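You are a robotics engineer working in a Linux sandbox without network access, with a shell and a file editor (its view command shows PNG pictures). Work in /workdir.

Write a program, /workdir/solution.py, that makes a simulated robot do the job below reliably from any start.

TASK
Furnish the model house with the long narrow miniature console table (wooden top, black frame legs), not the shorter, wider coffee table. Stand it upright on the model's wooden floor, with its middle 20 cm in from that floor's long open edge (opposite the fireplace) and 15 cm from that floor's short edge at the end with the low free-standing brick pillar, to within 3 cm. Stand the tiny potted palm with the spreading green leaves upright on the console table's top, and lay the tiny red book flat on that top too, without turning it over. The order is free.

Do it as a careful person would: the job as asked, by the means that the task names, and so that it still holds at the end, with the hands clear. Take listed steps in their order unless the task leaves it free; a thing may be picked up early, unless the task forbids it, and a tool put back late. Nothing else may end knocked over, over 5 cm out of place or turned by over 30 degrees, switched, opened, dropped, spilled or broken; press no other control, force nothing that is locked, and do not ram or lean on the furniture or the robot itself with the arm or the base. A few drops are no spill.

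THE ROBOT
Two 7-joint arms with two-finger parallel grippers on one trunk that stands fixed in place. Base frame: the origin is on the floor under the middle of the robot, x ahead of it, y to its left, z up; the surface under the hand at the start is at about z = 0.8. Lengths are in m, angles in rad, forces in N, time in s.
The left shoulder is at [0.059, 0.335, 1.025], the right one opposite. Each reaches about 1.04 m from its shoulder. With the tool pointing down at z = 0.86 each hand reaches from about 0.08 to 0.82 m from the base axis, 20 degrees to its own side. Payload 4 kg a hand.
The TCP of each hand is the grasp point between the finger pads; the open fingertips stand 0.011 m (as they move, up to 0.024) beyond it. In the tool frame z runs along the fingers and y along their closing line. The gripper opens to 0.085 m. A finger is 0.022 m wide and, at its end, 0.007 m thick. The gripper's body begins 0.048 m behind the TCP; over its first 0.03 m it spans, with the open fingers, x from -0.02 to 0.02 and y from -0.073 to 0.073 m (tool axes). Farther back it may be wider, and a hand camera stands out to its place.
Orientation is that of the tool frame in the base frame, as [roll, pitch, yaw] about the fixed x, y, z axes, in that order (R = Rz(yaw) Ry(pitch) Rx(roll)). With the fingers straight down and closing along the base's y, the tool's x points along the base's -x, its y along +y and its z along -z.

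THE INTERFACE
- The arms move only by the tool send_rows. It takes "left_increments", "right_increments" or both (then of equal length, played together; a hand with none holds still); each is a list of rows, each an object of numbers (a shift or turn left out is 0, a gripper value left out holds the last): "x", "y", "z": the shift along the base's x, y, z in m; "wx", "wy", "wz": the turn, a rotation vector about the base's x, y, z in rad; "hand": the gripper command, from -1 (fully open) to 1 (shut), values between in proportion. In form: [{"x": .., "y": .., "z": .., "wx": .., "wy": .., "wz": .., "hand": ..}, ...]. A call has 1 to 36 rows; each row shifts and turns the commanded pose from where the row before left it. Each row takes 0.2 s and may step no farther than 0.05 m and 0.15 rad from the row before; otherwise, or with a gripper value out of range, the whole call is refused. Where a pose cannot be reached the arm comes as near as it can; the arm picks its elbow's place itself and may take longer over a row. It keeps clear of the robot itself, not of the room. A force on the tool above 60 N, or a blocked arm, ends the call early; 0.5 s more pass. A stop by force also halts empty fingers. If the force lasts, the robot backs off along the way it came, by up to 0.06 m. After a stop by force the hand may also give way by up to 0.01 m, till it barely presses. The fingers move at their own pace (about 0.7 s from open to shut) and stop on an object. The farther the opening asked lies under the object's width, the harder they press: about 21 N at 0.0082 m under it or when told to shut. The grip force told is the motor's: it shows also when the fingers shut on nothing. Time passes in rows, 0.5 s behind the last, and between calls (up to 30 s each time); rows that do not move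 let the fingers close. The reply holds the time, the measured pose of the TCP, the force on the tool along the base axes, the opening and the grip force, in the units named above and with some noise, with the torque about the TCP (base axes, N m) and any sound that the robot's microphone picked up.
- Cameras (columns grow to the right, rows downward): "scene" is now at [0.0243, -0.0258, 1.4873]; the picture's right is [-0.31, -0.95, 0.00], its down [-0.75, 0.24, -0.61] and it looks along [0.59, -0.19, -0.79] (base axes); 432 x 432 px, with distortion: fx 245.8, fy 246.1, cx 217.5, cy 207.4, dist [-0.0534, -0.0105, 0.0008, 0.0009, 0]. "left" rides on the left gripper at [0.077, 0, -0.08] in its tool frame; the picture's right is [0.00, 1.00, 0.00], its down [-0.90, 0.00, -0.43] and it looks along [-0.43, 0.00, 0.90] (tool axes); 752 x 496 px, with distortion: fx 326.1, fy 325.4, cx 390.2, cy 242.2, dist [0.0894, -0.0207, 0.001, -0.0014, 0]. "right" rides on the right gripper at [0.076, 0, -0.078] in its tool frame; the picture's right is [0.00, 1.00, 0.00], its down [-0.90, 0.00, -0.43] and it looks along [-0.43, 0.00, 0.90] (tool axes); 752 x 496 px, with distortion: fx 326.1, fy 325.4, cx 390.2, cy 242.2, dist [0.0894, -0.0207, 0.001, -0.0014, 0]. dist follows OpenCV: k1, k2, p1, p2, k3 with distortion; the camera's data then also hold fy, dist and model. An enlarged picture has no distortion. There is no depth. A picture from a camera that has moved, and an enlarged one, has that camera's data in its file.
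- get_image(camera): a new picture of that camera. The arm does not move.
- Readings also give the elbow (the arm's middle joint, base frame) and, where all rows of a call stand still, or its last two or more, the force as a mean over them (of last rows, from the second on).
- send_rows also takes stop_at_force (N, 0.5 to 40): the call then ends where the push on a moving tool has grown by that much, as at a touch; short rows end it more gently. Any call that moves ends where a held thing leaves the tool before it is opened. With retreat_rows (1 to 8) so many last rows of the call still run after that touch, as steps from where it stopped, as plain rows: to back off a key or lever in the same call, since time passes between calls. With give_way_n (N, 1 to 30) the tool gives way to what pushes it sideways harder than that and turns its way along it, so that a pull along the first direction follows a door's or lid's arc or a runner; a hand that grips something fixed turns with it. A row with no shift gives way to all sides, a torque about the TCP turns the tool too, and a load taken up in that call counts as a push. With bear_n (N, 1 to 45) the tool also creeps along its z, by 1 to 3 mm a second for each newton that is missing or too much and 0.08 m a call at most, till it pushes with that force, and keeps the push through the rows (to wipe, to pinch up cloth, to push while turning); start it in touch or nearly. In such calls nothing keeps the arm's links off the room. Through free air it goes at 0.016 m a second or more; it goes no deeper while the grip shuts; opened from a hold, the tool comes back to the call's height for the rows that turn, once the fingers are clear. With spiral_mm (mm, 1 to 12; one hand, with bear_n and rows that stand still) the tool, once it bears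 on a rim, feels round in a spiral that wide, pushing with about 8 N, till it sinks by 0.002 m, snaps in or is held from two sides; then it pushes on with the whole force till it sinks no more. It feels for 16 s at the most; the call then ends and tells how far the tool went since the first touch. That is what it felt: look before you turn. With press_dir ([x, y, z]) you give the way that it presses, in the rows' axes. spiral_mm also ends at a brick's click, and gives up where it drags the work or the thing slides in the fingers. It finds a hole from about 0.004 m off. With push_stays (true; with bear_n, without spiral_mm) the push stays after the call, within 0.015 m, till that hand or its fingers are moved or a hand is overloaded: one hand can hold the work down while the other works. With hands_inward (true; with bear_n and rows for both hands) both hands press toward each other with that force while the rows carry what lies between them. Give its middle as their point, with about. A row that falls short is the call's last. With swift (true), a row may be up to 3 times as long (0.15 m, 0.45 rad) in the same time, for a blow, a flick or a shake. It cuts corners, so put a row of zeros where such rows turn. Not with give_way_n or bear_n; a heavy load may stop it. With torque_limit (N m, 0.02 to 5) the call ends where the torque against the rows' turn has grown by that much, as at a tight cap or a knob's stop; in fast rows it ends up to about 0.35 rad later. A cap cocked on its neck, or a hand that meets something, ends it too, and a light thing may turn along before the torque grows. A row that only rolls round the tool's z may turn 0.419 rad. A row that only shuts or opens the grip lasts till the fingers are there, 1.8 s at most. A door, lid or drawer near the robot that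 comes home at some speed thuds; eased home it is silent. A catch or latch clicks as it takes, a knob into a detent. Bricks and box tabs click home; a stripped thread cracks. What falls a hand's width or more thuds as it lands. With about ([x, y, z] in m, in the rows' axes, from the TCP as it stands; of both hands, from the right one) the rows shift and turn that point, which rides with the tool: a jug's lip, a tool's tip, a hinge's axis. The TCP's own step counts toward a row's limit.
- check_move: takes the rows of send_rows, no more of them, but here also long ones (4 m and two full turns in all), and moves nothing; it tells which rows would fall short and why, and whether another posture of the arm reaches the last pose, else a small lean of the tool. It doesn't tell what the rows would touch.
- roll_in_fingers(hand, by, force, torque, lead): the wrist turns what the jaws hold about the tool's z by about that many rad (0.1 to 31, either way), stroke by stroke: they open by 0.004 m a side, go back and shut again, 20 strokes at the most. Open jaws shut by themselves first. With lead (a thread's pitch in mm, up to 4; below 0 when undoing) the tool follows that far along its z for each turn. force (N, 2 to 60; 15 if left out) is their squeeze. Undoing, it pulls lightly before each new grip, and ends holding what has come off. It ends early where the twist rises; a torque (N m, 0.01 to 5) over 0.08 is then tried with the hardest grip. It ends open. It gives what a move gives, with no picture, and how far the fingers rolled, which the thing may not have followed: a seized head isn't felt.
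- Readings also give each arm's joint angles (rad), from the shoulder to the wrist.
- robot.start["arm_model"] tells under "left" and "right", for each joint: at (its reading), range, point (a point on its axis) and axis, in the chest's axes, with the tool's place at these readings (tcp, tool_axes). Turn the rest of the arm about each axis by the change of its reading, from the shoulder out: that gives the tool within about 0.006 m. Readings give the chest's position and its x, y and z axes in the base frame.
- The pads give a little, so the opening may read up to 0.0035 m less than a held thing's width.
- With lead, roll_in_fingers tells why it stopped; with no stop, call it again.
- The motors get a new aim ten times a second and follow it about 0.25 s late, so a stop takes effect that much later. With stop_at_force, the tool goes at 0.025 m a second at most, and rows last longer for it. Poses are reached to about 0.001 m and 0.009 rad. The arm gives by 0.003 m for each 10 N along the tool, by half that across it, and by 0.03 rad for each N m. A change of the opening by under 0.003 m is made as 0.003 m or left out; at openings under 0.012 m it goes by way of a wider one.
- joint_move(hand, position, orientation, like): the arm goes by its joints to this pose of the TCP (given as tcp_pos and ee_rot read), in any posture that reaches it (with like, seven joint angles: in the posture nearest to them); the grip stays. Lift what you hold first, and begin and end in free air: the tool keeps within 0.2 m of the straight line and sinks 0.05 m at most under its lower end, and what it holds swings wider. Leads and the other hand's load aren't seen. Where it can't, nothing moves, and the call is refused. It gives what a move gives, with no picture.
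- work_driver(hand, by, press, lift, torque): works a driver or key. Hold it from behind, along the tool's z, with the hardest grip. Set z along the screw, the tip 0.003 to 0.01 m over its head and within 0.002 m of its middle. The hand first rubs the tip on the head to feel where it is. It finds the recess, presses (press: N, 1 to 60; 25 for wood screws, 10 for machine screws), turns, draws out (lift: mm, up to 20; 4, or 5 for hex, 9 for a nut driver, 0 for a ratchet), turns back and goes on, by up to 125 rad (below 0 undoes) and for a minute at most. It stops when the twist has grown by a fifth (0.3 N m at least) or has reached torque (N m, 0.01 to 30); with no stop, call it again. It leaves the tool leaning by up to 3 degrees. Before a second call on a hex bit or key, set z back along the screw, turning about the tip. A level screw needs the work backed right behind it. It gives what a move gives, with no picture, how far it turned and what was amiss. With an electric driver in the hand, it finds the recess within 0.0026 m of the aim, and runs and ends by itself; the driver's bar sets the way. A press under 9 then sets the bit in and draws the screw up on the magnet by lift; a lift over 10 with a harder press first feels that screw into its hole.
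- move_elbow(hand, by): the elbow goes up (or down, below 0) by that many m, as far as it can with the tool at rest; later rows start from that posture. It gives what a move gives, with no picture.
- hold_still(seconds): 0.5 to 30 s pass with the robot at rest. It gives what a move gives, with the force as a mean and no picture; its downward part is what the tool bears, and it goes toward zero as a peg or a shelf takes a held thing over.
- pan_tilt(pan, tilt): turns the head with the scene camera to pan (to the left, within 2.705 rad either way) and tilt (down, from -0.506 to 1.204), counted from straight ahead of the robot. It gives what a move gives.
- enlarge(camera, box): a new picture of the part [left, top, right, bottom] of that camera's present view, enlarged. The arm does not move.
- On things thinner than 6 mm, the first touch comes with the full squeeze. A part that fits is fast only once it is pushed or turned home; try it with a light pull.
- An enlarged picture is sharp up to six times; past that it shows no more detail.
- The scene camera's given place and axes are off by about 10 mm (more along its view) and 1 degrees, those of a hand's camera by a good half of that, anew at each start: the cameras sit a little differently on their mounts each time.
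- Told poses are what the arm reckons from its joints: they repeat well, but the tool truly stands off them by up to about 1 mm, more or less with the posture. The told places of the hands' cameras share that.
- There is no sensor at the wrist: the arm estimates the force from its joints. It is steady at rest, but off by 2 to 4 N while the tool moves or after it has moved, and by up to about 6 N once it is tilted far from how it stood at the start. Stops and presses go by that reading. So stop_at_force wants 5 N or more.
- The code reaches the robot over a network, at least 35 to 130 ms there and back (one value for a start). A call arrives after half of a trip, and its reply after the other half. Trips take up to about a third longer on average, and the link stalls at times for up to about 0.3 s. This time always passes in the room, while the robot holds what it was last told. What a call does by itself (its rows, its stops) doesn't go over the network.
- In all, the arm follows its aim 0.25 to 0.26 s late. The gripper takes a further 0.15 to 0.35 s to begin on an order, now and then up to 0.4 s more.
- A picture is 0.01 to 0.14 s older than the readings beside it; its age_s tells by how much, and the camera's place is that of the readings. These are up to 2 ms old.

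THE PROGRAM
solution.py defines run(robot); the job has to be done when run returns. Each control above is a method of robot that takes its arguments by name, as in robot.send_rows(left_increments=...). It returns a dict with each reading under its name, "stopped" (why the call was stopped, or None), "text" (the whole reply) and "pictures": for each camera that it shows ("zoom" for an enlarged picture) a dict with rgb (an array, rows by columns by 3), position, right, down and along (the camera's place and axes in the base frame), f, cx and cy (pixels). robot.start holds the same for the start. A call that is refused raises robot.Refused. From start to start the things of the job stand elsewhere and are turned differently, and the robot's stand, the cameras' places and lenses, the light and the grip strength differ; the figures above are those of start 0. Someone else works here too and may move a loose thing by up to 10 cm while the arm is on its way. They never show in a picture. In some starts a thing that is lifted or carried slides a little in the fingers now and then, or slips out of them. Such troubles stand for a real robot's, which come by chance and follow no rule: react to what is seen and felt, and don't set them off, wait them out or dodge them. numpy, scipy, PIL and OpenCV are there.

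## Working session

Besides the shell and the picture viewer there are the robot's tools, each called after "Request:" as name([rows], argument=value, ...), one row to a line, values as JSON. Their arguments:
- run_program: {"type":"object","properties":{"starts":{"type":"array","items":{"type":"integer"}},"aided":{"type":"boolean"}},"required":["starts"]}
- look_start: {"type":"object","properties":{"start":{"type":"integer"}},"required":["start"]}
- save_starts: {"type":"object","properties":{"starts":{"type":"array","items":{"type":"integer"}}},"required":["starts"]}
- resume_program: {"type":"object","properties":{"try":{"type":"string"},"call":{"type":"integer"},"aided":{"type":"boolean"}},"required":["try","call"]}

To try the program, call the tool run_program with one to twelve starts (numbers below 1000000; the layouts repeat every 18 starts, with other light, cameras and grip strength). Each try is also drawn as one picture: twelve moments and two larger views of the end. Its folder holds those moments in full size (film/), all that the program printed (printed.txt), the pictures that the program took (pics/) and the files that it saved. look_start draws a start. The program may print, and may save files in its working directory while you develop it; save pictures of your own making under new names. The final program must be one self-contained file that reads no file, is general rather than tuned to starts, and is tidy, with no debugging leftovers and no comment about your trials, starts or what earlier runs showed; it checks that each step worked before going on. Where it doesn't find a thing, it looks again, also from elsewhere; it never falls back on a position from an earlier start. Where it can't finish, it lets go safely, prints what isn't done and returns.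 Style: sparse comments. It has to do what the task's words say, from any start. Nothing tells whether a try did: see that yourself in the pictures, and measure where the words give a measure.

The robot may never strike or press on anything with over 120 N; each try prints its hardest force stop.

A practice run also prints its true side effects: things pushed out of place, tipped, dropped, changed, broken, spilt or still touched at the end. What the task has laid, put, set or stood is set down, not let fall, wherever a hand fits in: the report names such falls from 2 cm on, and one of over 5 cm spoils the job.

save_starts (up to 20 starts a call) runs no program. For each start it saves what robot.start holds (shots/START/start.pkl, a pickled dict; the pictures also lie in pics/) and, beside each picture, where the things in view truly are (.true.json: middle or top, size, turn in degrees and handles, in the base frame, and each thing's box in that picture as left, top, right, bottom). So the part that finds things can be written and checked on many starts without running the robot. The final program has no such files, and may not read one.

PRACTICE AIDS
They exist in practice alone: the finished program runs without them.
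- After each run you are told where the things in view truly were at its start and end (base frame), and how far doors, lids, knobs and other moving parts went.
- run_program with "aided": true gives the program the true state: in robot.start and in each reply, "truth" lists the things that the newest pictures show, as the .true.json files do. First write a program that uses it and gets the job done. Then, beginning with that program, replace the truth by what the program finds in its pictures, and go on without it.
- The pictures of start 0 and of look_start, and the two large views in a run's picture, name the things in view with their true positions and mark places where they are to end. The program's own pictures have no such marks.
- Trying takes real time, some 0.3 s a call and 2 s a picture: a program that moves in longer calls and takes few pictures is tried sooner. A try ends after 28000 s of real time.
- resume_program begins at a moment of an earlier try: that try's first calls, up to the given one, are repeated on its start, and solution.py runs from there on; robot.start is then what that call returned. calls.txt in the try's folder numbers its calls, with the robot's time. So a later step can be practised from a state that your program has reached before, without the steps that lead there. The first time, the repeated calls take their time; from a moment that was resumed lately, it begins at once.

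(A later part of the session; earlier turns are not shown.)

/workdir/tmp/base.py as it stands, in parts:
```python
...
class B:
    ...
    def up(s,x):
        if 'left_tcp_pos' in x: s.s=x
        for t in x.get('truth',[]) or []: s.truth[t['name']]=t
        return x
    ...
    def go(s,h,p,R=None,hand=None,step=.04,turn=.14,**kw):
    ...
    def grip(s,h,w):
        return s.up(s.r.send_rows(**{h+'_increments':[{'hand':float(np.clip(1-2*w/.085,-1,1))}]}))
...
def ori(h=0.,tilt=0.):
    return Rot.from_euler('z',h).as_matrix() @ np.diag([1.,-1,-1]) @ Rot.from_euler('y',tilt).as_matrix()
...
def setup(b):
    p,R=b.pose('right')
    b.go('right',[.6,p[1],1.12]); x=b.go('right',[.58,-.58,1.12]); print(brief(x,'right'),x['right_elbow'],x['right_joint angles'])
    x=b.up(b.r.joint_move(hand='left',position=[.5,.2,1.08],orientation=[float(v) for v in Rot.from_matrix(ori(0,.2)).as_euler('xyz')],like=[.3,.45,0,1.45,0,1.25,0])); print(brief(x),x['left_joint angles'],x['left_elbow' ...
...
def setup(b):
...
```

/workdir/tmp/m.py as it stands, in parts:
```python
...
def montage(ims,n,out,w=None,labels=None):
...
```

View /workdir/tmp/v.png

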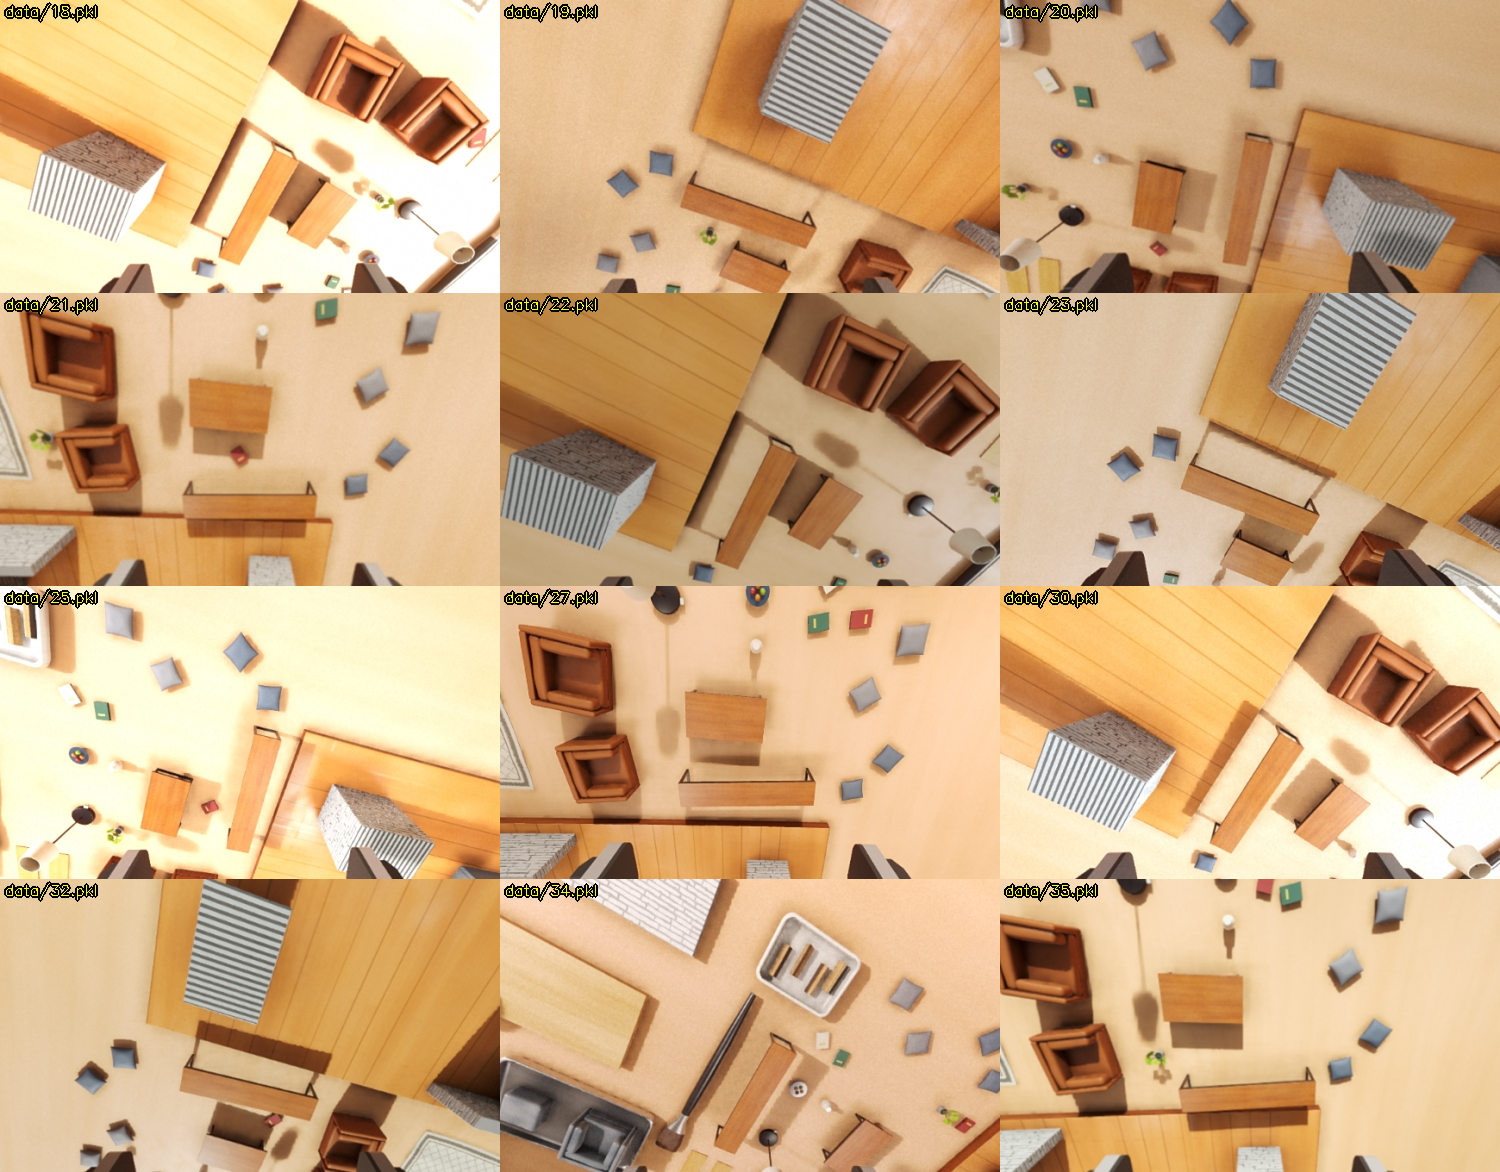

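```bash
cd /workdir; cat > tmp/e.py <<'E'
import sys,pickle,glob,time; sys.path.insert(0,'tmp')
from vis import *; from m import montage
ims=[];lab=[]
for n in [18,25,30,22]:
    L=pickle.load(open(f'data/{n}.pkl','rb'))
    for k,l in enumerate(L):
        if 'zoom' in l[0] and 'palm' not in l[0]: ims+= [L[k-1][2]['rgb'][:,:,::-1],l[2]['rgb'][:,:,::-1]];lab+=[n,n]
montage(ims,4,'tmp/v.png',376,lab)
E
python3 tmp/e.py
```

```text
(no output)
```

View /workdir/tmp/v.png

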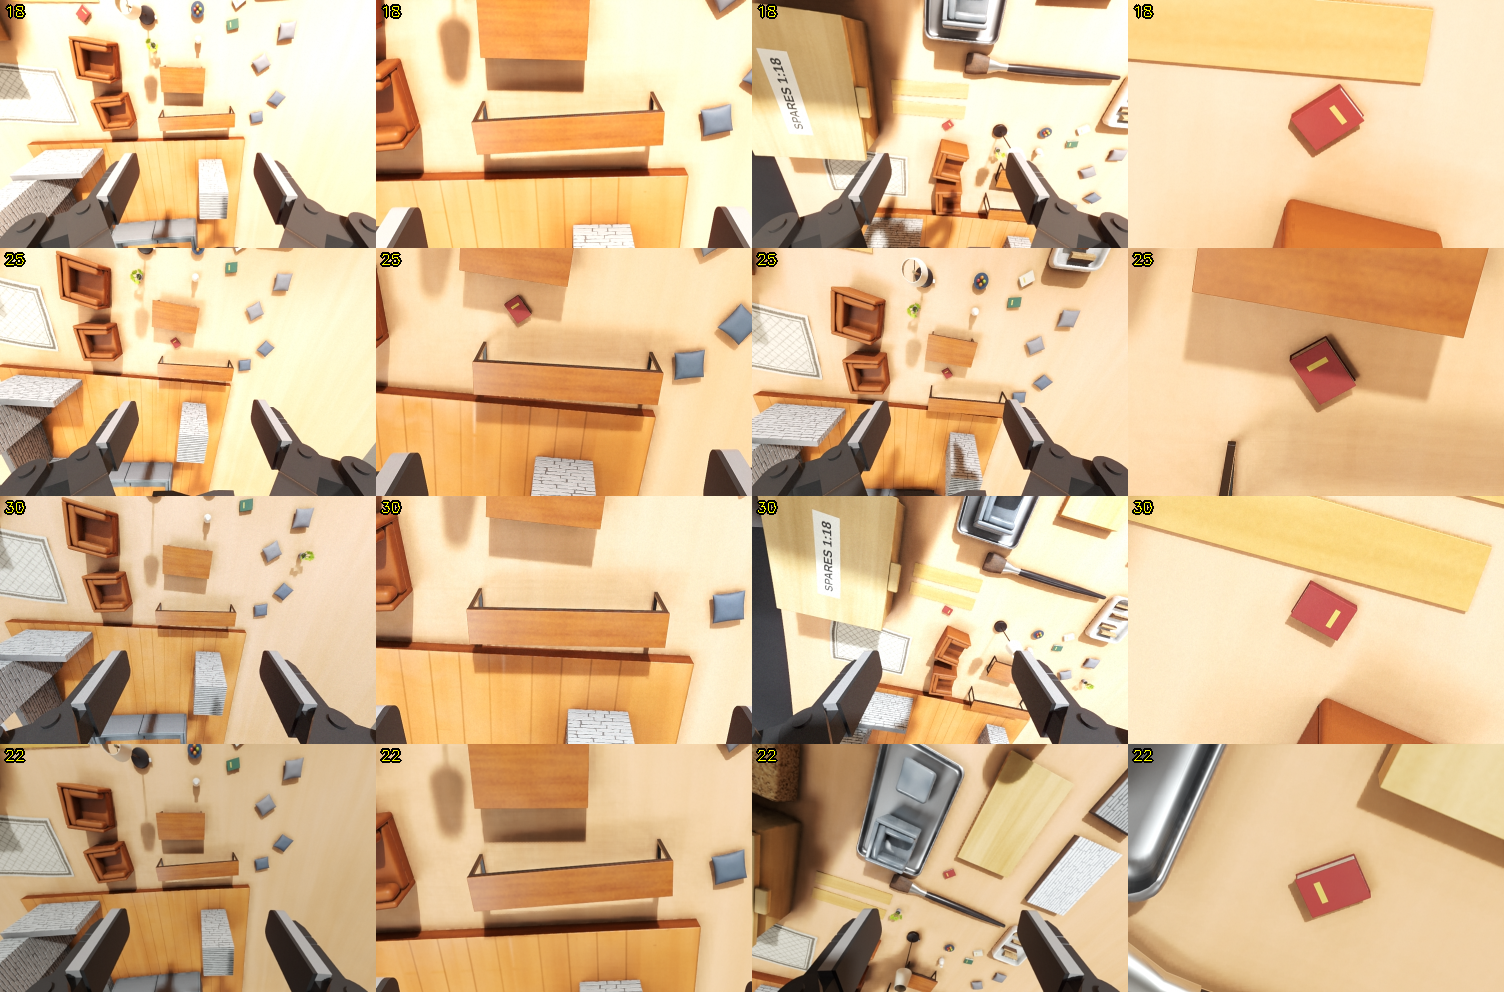

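```bash
cd /workdir; cat tmp/base.py | sed 's/; print(brief(x.*$//' > solution.py; cat >> solution.py <<'E'
def run(robot):
    b=B(robot); T0={}
    setup(b)
    def see(n):
        x=b.up(robot.get_image(camera='left')); return [t for t in x['truth'] if t['name']==n][0]
    def f(t): return (t['centre'],t['yaw'],t['tilt'])
    for n in ['miniature book','miniature palm','miniature console table']:
        n=n.replace('e palm','e potted palm')
        b.go('left',[.52,.15,1.0],ori(0))
        for k in range(3):
            t=see(n); c=np.array(t['centre'])
            if t['tilt']>10: print('tilted',f(t)); break
            h={'b':(np.radians(t['yaw'])+np.pi)%np.pi-np.pi/2,'p':1.08+.25*(k-1),'c':(np.radians(t['yaw'])+np.pi)%np.pi-np.pi/2}[n[10]]
            w={'b':.021,'p':.028,'c':.036}[n[10]]
            b.go('left',[c[0],c[1],.95],ori(h),hand=1-2*w/.085)
            if n[10]=='c': x=b.go('left',[c[0],c[1],.845],step=.01)
            else:
                b.go('left',[c[0],c[1],.829],step=.02)
                x=b.up(robot.send_rows(left_increments=[dict(z=-.001)]*8,stop_at_force=5))
                if n[10]=='p': x=b.go('left',np.array(x['left_tcp_pos'])+[0,0,.0015])
            z=x['left_tcp_pos'][2]; t1=see(n)
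            x=b.grip('left',0 if k!=1 else {'b':.009,'p':.013,'c':.02}[n[10]]); w0=x['left_width'],x['left_gripper_force'],x['left_contact_force'][2]
            log=[]
            for p in [[c[0],c[1],z+.03],[c[0],c[1],.93],[c[0]+.1,c[1]-.1*(n[10]!='c'),.93],[c[0],c[1],.93],[c[0],c[1],z+.01]]:
                x=b.go('left',p,step=.012)
                if x['stopped']: print('at',x['left_tcp_pos']); break
                if p[2]<.9 or p[0]>c[0]:
                    t=see(n); log.append((((np.array(t['centre'])-x['left_tcp_pos'])*1000).round(0).tolist(),t['tilt']))
            else:
                x=b.up(robot.send_rows(left_increments=[dict(z=-.001)]*12,stop_at_force=5))
            z2=x['left_tcp_pos'][2]
            b.grip('left',w); b.go('left',np.array(x['left_tcp_pos'])+[0,0,.03],step=.01); b.go('left',[c[0],c[1],.97])
            print(n[10:14],k,'moved' if np.abs(c-t1['centre']).max()>.002 else '',z,w0,log,z2,f(see(n)))
E
```

```text
(no output)
```

Request:
run_program(starts=[2,20,38,56], aided=true)

```text
start 2: the program ran to its end; ended at 165 s after 128 calls; force stops 0; side effects: palm tipped; armchair tipped; armchair was pushed out of place; picture: runs/007_start2/film.png
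truly, at the start (base frame, m): miniature console table middle [0.557, 0.082, 0.818], turned 92.0 degrees; model right room floor top [0.435, -0.05, 0.812], turned 90.0 degrees; miniature potted palm middle [0.517, 0.291, 0.811], turned 74.0 degrees; miniature console top top [0.557, 0.082, 0.837], turned 92.0 degrees; miniature book middle [0.473, 0.162, 0.802], turned -39.0 degrees; miniature box tree middle [0.303, -0.213, 0.928], turned 90.0 degrees; miniature grey sofa middle [0.456, -0.205, 0.832], turned 94.0 degrees; miniature floor lamp middle [0.495, 0.25, 0.841], turned 90.0 degrees; model house middle [0.45, -0.31, 1.006], turned 90.0 degrees; miniature log middle [0.313, -0.22, 0.844], turned 90.0 degrees; miniature log middle [0.311, -0.228, 0.847], turned 90.0 degrees; miniature log middle [0.31, -0.235, 0.844], turned 90.0 degrees; miniature log middle [0.313, -0.234, 0.835], turned 90.0 degrees; soft dusting brush middle [0.525, 0.346, 0.805], turned 179.0 degrees; miniature armchair middle [0.42, 0.195, 0.818], turned 170.0 degrees; resin armchair print middle [0.415, 0.411, 0.822], turned -180.0 degrees
truly, at the end (base frame, m): miniature console table middle [0.561, 0.081, 0.818], turned 91.0 degrees; model right room floor top [0.435, -0.05, 0.812], turned 90.0 degrees; miniature potted palm middle [0.516, 0.293, 0.807], turned 56.0 degrees; miniature console top top [0.561, 0.081, 0.837], turned 91.0 degrees; miniature book middle [0.471, 0.091, 0.802], turned -36.0 degrees; miniature coffee table middle [0.54, 0.165, 0.81], turned 87.0 degrees; miniature cushion middle [0.668, 0.092, 0.804], turned 102.0 degrees; miniature vase middle [0.565, 0.22, 0.808], turned 90.0 degrees; miniature armchair middle [0.404, 0.118, 0.823], turned -13.0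 degrees; miniature cushion middle [0.662, 0.184, 0.804], turned 125.0 degrees; miniature floor lamp middle [0.495, 0.25, 0.841], turned 90.0 degrees; miniature book middle [0.614, 0.237, 0.802], turned 100.0 degrees; miniature armchair middle [0.42, 0.195, 0.818], turned 170.0 degrees; miniature fruit bowl middle [0.565, 0.255, 0.804], turned 90.0 degrees; miniature lamp switch middle [0.508, 0.248, 0.803], slid to 0.0 (shut 0.0, open 0.004); miniature book middle [0.62, 0.264, 0.802], turned 125.0 degrees
truly, parts that move: keep box lid turns from 0 (shut) to 105 (open) degrees: -0 at the start, -0 to -0 on the way, -0 at the end; miniature lamp switch slides from 0 (shut) to 4 (open) mm: 0 at the start, 0 to 0 on the way, 0 at the end
book 0 moved 0.8244 (0.0, 33.2, 0.6) [([4.0, -75.0, -52.0], 0), ([-97.0, 24.0, -127.0], 0), ([5.0, -75.0, -31.0], 0)] 0.8242 ([0.477, 0.087, 0.802], -42.0, 0)
STOP stopped in row 5 (left hand): the held thing left the tool; the commanded pose is now the measured one
at [0.4768, 0.0861, 0.8796]
book 1  0.8243 (0.0116, 18.8, 1.2) [([-1.0, 0.0, -23.0], 0), ([-1.0, 1.0, -23.0], 0)] 0.8796 ([0.47, 0.09, 0.802], -36.0, 0)
STOP stopped in row 9 (left hand): the held thing left the tool; the commanded pose is now the measured one
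at [0.4713, 0.0906, 0.8339]
book 2  0.8243 (0.0116, 43.8, 3.1) [([-1.0, 1.0, -23.0], 0), ([-0.0, 1.0, -23.0], 0)] 0.8339 ([0.471, 0.091, 0.802], -36.0, 0)
pott 0  0.8237 (0.0163, 43.4, 3.2) [([0.0, -1.0, -14.0], 0), ([1.0, -1.0, -11.0], 15), ([0.0, -1.0, -11.0], 15)] 0.8244 ([0.516, 0.293, 0.807], 56.0, 77)
tilted ([0.516, 0.293, 0.807], 56.0, 77)
STOP stopped in row 4 (left hand): the held thing left the tool; the commanded pose is now the measured one
at [0.5621, 0.0819, 0.9115]
cons 0  0.8451 (0.0236, 43.7, 0.1) [([0.0, -0.0, -27.0], 0)] 0.9115 ([0.558, 0.081, 0.818], 91.0, 0)
cons 1  0.8443 (0.0239, 20.8, 1.4) [([0.0, -1.0, -26.0], 0), ([0.0, -1.0, -26.0], 0), ([1.0, -0.0, -26.0], 0)] 0.8444 ([0.56, 0.081, 0.818], 91.0, 0)
cons 2  0.8433 (0.0236, 43.1, 4.4) [([1.0, 0.0, -27.0], 0), ([0.0, -1.0, -26.0], 0), ([1.0, -1.0, -27.0], 0)] 0.8447 ([0.561, 0.081, 0.818], 91.0, 0)

start 20: the program ran to its end; ended at 253 s after 177 calls; force stops 0; side effects: none; picture: runs/007_start20/film.png
truly, at the start (base frame, m): miniature console table middle [0.557, 0.082, 0.818], turned 92.0 degrees; model right room floor top [0.435, -0.05, 0.812], turned 90.0 degrees; miniature potted palm middle [0.517, 0.291, 0.811], turned 74.0 degrees; miniature console top top [0.557, 0.082, 0.837], turned 92.0 degrees; miniature book middle [0.473, 0.162, 0.802], turned -39.0 degrees; miniature floor lamp middle [0.495, 0.25, 0.841], turned 90.0 degrees; miniature box tree middle [0.303, -0.213, 0.928], turned 90.0 degrees; miniature armchair middle [0.42, 0.195, 0.818], turned 170.0 degrees; soft dusting brush middle [0.525, 0.346, 0.805], turned 179.0 degrees; floor veneer strip middle [0.38, 0.275, 0.801], turned -180.0 degrees; floor veneer strip middle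 [0.38, 0.307, 0.801], turned -178.0 degrees; miniature fruit bowl middle [0.565, 0.255, 0.804], turned 90.0 degrees; miniature vase middle [0.565, 0.22, 0.808], turned 90.0 degrees; miniature coffee table middle [0.54, 0.165, 0.81], turned 87.0 degrees; resin armchair print middle [0.415, 0.411, 0.822], turned -180.0 degrees; miniature armchair middle [0.425, 0.115, 0.818], turned -175.0 degrees
truly, at the end (base frame, m): miniature console table middle [0.558, 0.081, 0.818], turned 92.0 degrees; model right room floor top [0.435, -0.05, 0.812], turned 90.0 degrees; miniature potted palm middle [0.519, 0.29, 0.811], turned 83.0 degrees; miniature console top top [0.558, 0.081, 0.837], turned 92.0 degrees; miniature book middle [0.473, 0.163, 0.802], turned -39.0 degrees; miniature coffee table middle [0.54, 0.165, 0.81], turned 87.0 degrees; miniature cushion middle [0.668, 0.092, 0.804], turned 102.0 degrees; miniature armchair middle [0.425, 0.115, 0.818], turned -175.0 degrees; miniature vase middle [0.565, 0.22, 0.808], turned 90.0 degrees; miniature cushion middle [0.662, 0.184, 0.804], turned 125.0 degrees; miniature floor lamp middle [0.495, 0.25, 0.841], turned 90.0 degrees; miniature armchair middle [0.42, 0.195, 0.818], turned 170.0 degrees; miniature book middle [0.614, 0.237, 0.802], turned 100.0 degrees; miniature fruit bowl middle [0.565, 0.255, 0.804], turned 90.0 degrees; miniature lamp switch middle [0.508, 0.248, 0.803], slid to 0.0 (shut 0.0, open 0.004); miniature book middle [0.62, 0.264, 0.802], turned 125.0 degrees
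truly, parts that move: miniature lamp switch slides from 0 (shut) to 4 (open) mm: 0 at the start, 0 to 0 on the way, 0 at the end
book 0  0.8243 (0.0115, 34.8, -0.6) [([0.0, 0.0, -22.0], 0), ([-0.0, 0.0, -23.0], 0), ([0.0, 0.0, -24.0], 0)] 0.8255 ([0.473, 0.163, 0.802], -39.0, 0)
book 1  0.8244 (0.0115, 16.8, 0.4) [([1.0, -1.0, -23.0], 0), ([0.0, -1.0, -22.0], 0), ([-0.0, -1.0, -23.0], 0)] 0.8244 ([0.473, 0.163, 0.802], -39.0, 0)
book 2  0.8242 (0.0115, 34.6, -0.1) [([-0.0, 0.0, -23.0], 0), ([0.0, 0.0, -23.0], 1), ([0.0, -1.0, -23.0], 1)] 0.8245 ([0.473, 0.163, 0.802], -39.0, 0)
pott 0  0.8253 (0.0164, 34.9, -0.3) [([0.0, -1.0, -15.0], 0), ([1.0, -1.0, -15.0], 0), ([0.0, -1.0, -14.0], 1)] 0.8242 ([0.518, 0.29, 0.811], 72.0, 0)
pott 1  0.8249 (0.0161, 17.6, 0.6) [([-0.0, -0.0, -14.0], 0), ([-0.0, -1.0, -14.0], 0), ([-0.0, -1.0, -14.0], 0)] 0.8249 ([0.518, 0.289, 0.811], 72.0, 0)
pott 2  0.8251 (0.0161, 34.6, -0.1) [([0.0, 2.0, -14.0], 3), ([0.0, 2.0, -14.0], 3), ([-0.0, 1.0, -14.0], 3)] 0.8249 ([0.519, 0.29, 0.811], 83.0, 0)
cons 0  0.8446 (0.0234, 34.7, -0.7) [([-0.0, -0.0, -27.0], 0), ([-1.0, -0.0, -27.0], 0), ([-1.0, -0.0, -27.0], 0)] 0.8453 ([0.557, 0.081, 0.818], 92.0, 0)
cons 1  0.8449 (0.0234, 20.7, 1.5) [([-0.0, 0.0, -26.0], 0), ([-0.0, -1.0, -27.0], 0), ([-1.0, -1.0, -27.0], 0)] 0.8451 ([0.557, 0.081, 0.818], 92.0, 0)
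cons 2  0.845 (0.0234, 34.8, 0.7) [([0.0, -1.0, -27.0], 0), ([0.0, -1.0, -27.0], 0), ([0.0, -0.0, -27.0], 0)] 0.8456 ([0.558, 0.081, 0.818], 92.0, 0)

start 38: the program ran to its end; ended at 242 s after 177 calls; force stops 0; side effects: none; picture: runs/007_start38/film.png
truly, at the start (base frame, m): miniature console table middle [0.557, 0.082, 0.818], turned 92.0 degrees; model right room floor top [0.435, -0.05, 0.812], turned 90.0 degrees; miniature potted palm middle [0.517, 0.291, 0.811], turned 74.0 degrees; miniature console top top [0.557, 0.082, 0.837], turned 92.0 degrees; miniature book middle [0.473, 0.162, 0.802], turned -39.0 degrees; miniature grey sofa middle [0.456, -0.205, 0.832], turned 94.0 degrees; miniature log middle [0.313, -0.22, 0.844], turned 90.0 degrees; miniature log middle [0.311, -0.228, 0.847], turned 90.0 degrees; miniature floor lamp middle [0.495, 0.25, 0.841], turned 90.0 degrees; model house middle [0.45, -0.31, 1.006], turned 90.0 degrees; resin armchair print middle [0.415, 0.411, 0.822], turned -180.0 degrees; miniature log middle [0.31, -0.215, 0.834], turned 90.0 degrees; miniature log middle [0.31, -0.235, 0.844], turned 90.0 degrees; miniature log middle [0.313, -0.227, 0.834], turned 90.0 degrees; miniature log middle [0.313, -0.234, 0.835], turned 90.0 degrees; keep box lid middle [0.244, 0.3, 0.858], turned to -0.0 degrees (shut 0.0, open 105.0)
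truly, at the end (base frame, m): miniature console table middle [0.559, 0.082, 0.818], turned 92.0 degrees; model right room floor top [0.435, -0.05, 0.812], turned 90.0 degrees; miniature potted palm middle [0.52, 0.29, 0.811], turned 95.0 degrees; miniature console top top [0.559, 0.082, 0.837], turned 92.0 degrees; miniature book middle [0.473, 0.162, 0.802], turned -39.0 degrees; miniature coffee table middle [0.54, 0.165, 0.81], turned 87.0 degrees; miniature cushion middle [0.668, 0.092, 0.804], turned 102.0 degrees; miniature armchair middle [0.425, 0.115, 0.818], turned -175.0 degrees; miniature vase middle [0.565, 0.22, 0.808], turned 90.0 degrees; miniature cushion middle [0.696, 0.126, 0.804], turned 58.0 degrees; miniature cushion middle [0.662, 0.184, 0.804], turned 125.0 degrees; miniature floor lamp middle [0.495, 0.25, 0.841], turned 90.0 degrees; miniature book middle [0.614, 0.237, 0.802], turned 100.0 degrees; miniature armchair middle [0.42, 0.195, 0.818], turned 170.0 degrees; miniature fruit bowl middle [0.565, 0.255, 0.804], turned 90.0 degrees; miniature lamp switch middle [0.508, 0.248, 0.803], slid to 0.0 (shut 0.0, open 0.004)
truly, parts that move: keep box lid turns from 0 (shut) to 105 (open) degrees: -0 at the start, -0 to -0 on the way, -0 at the end; miniature lamp switch slides from 0 (shut) to 4 (open) mm: 0 at the start, 0 to 0 on the way, 0 at the end
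book 0  0.8239 (0.0117, 29.0, 0.6) [([-0.0, 1.0, -22.0], 0), ([0.0, 1.0, -23.0], 0), ([0.0, 1.0, -22.0], 0)] 0.8239 ([0.473, 0.163, 0.802], -39.0, 0)
book 1  0.824 (0.0117, 17.5, -0.2) [([0.0, -1.0, -22.0], 0), ([-1.0, -1.0, -22.0], 0), ([-1.0, 0.0, -22.0], 0)] 0.8241 ([0.473, 0.163, 0.802], -39.0, 0)
book 2  0.824 (0.0117, 28.7, 0.4) [([1.0, 0.0, -22.0], 0), ([0.0, -1.0, -22.0], 0), ([-0.0, -0.0, -22.0], 0)] 0.8241 ([0.473, 0.162, 0.802], -39.0, 0)
pott 0  0.8246 (0.0164, 29.0, -1.9) [([0.0, -1.0, -15.0], 0), ([1.0, -0.0, -14.0], 0), ([1.0, -1.0, -14.0], 0)] 0.8246 ([0.517, 0.29, 0.811], 73.0, 0)
pott 1  0.8248 (0.0161, 17.1, -1.2) [([-1.0, 0.0, -14.0], 0), ([0.0, -1.0, -15.0], 0), ([-0.0, 0.0, -15.0], 0)] 0.8248 ([0.518, 0.29, 0.811], 73.0, 0)
pott 2  0.8235 (0.0164, 29.0, 0.4) [([1.0, -0.0, -14.0], 5), ([1.0, -0.0, -13.0], 5), ([1.0, -1.0, -13.0], 5)] 0.8242 ([0.52, 0.29, 0.811], 95.0, 0)
cons 0  0.8443 (0.0237, 28.8, -1.1) [([1.0, 0.0, -26.0], 0), ([-0.0, 0.0, -25.0], 0), ([-0.0, 1.0, -27.0], 0)] 0.8447 ([0.558, 0.082, 0.818], 92.0, 0)
cons 1  0.8449 (0.0237, 19.4, -1.0) [([0.0, 0.0, -26.0], 0), ([0.0, 0.0, -26.0], 0), ([1.0, 0.0, -26.0], 0)] 0.8449 ([0.559, 0.082, 0.818], 92.0, 0)
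cons 2  0.8444 (0.0237, 28.9, -1.5) [([-1.0, 1.0, -26.0], 0), ([-1.0, 1.0, -26.0], 0), ([-1.0, 1.0, -26.0], 0)] 0.8448 ([0.559, 0.082, 0.818], 92.0, 0)

start 56: the program ran to its end; ended at 241 s after 177 calls; force stops 0; side effects: none; picture: runs/007_start56/film.png
truly, at the start (base frame, m): miniature console table middle [0.557, 0.082, 0.818], turned 92.0 degrees; model right room floor top [0.435, -0.05, 0.812], turned 90.0 degrees; miniature potted palm middle [0.517, 0.291, 0.811], turned 74.0 degrees; miniature console top top [0.557, 0.082, 0.837], turned 92.0 degrees; miniature book middle [0.473, 0.162, 0.802], turned -39.0 degrees; resin armchair print middle [0.415, 0.411, 0.822], turned -180.0 degrees; soft dusting brush middle [0.525, 0.346, 0.805], turned 179.0 degrees; steel drip tray middle [0.415, 0.446, 0.806], turned 90.0 degrees; resin footstool print middle [0.415, 0.486, 0.815], turned -180.0 degrees; miniature floor lamp middle [0.495, 0.25, 0.841], turned 90.0 degrees; plywood floor panel middle [0.535, 0.49, 0.804], turned 91.0 degrees; floor veneer strip middle [0.38, 0.307, 0.801], turned -178.0 degrees; grey paint pot lid middle [0.505, 0.6, 0.853], turned 90.0 degrees; curing box door middle [0.39, 0.646, 0.952], turned to 0.0 degrees (shut 0.0, open 115.0); miniature fruit bowl middle [0.565, 0.255, 0.804], turned 90.0 degrees; floor veneer strip middle [0.38, 0.275, 0.801], turned -180.0 degrees
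truly, at the end (base frame, m): miniature console table middle [0.557, 0.082, 0.818], turned 92.0 degrees; model right room floor top [0.435, -0.05, 0.812], turned 90.0 degrees; miniature potted palm middle [0.52, 0.291, 0.811], turned 94.0 degrees; miniature console top top [0.557, 0.082, 0.837], turned 92.0 degrees; miniature book middle [0.473, 0.163, 0.802], turned -39.0 degrees; miniature coffee table middle [0.54, 0.165, 0.81], turned 87.0 degrees; miniature cushion middle [0.668, 0.092, 0.804], turned 102.0 degrees; miniature armchair middle [0.425, 0.115, 0.818], turned -175.0 degrees; miniature vase middle [0.565, 0.22, 0.808], turned 90.0 degrees; miniature cushion middle [0.696, 0.126, 0.804], turned 58.0 degrees; miniature cushion middle [0.662, 0.184, 0.804], turned 125.0 degrees; miniature floor lamp middle [0.495, 0.25, 0.841], turned 90.0 degrees; miniature book middle [0.614, 0.237, 0.802], turned 100.0 degrees; miniature armchair middle [0.42, 0.195, 0.818], turned 170.0 degrees; miniature fruit bowl middle [0.565, 0.255, 0.804], turned 90.0 degrees; miniature lamp switch middle [0.508, 0.248, 0.803], slid to 0.0 (shut 0.0, open 0.004)
truly, parts that move: curing box door turns from 0 (shut) to 115 (open) degrees: 0 at the start, 0 to 0 on the way, 0 at the end; miniature lamp switch slides from 0 (shut) to 4 (open) mm: 0 at the start, 0 to 0 on the way, 0 at the end
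book 0  0.824 (0.0117, 43.6, -0.5) [([-0.0, 0.0, -23.0], 0), ([0.0, -0.0, -22.0], 0), ([-0.0, 0.0, -23.0], 0)] 0.8243 ([0.473, 0.162, 0.802], -39.0, 0)
book 1  0.824 (0.0117, 18.8, 0.0) [([0.0, 0.0, -22.0], 0), ([-1.0, -0.0, -22.0], 0), ([0.0, -1.0, -22.0], 0)] 0.8241 ([0.473, 0.163, 0.802], -39.0, 0)
book 2  0.8242 (0.0117, 43.7, 0.9) [([-1.0, -1.0, -23.0], 0), ([-1.0, -1.0, -23.0], 0), ([-1.0, -1.0, -23.0], 0)] 0.8244 ([0.473, 0.163, 0.802], -39.0, 0)
pott 0  0.8236 (0.0164, 43.8, 4.2) [([0.0, -2.0, -14.0], 0), ([0.0, -2.0, -14.0], 0), ([-0.0, -1.0, -13.0], 0)] 0.8243 ([0.518, 0.29, 0.811], 72.0, 0)
pott 1  0.8249 (0.0161, 16.8, 0.8) [([-0.0, 0.0, -14.0], 0), ([0.0, 0.0, -14.0], 0), ([-1.0, 0.0, -14.0], 0)] 0.8248 ([0.517, 0.29, 0.811], 72.0, 0)
pott 2  0.8247 (0.0161, 43.2, -0.1) [([2.0, 1.0, -14.0], 10), ([1.0, 2.0, -14.0], 10), ([1.0, 1.0, -14.0], 10)] 0.8246 ([0.52, 0.291, 0.811], 94.0, 0)
cons 0  0.8454 (0.0237, 43.3, -0.1) [([-0.0, -0.0, -27.0], 0), ([-0.0, 0.0, -27.0], 0), ([-0.0, 0.0, -27.0], 0)] 0.8454 ([0.558, 0.082, 0.818], 92.0, 0)
cons 1  0.8452 (0.0237, 16.6, 0.1) [([-1.0, 0.0, -26.0], 0), ([-1.0, -0.0, -27.0], 0), ([-1.0, -0.0, -26.0], 0)] 0.8452 ([0.557, 0.082, 0.818], 92.0, 0)
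cons 2  0.8448 (0.0237, 43.8, 0.5) [([-0.0, 0.0, -26.0], 0), ([0.0, 0.0, -26.0], 0), ([0.0, -0.0, -26.0], 0)] 0.845 ([0.557, 0.082, 0.818], 92.0, 0)
```

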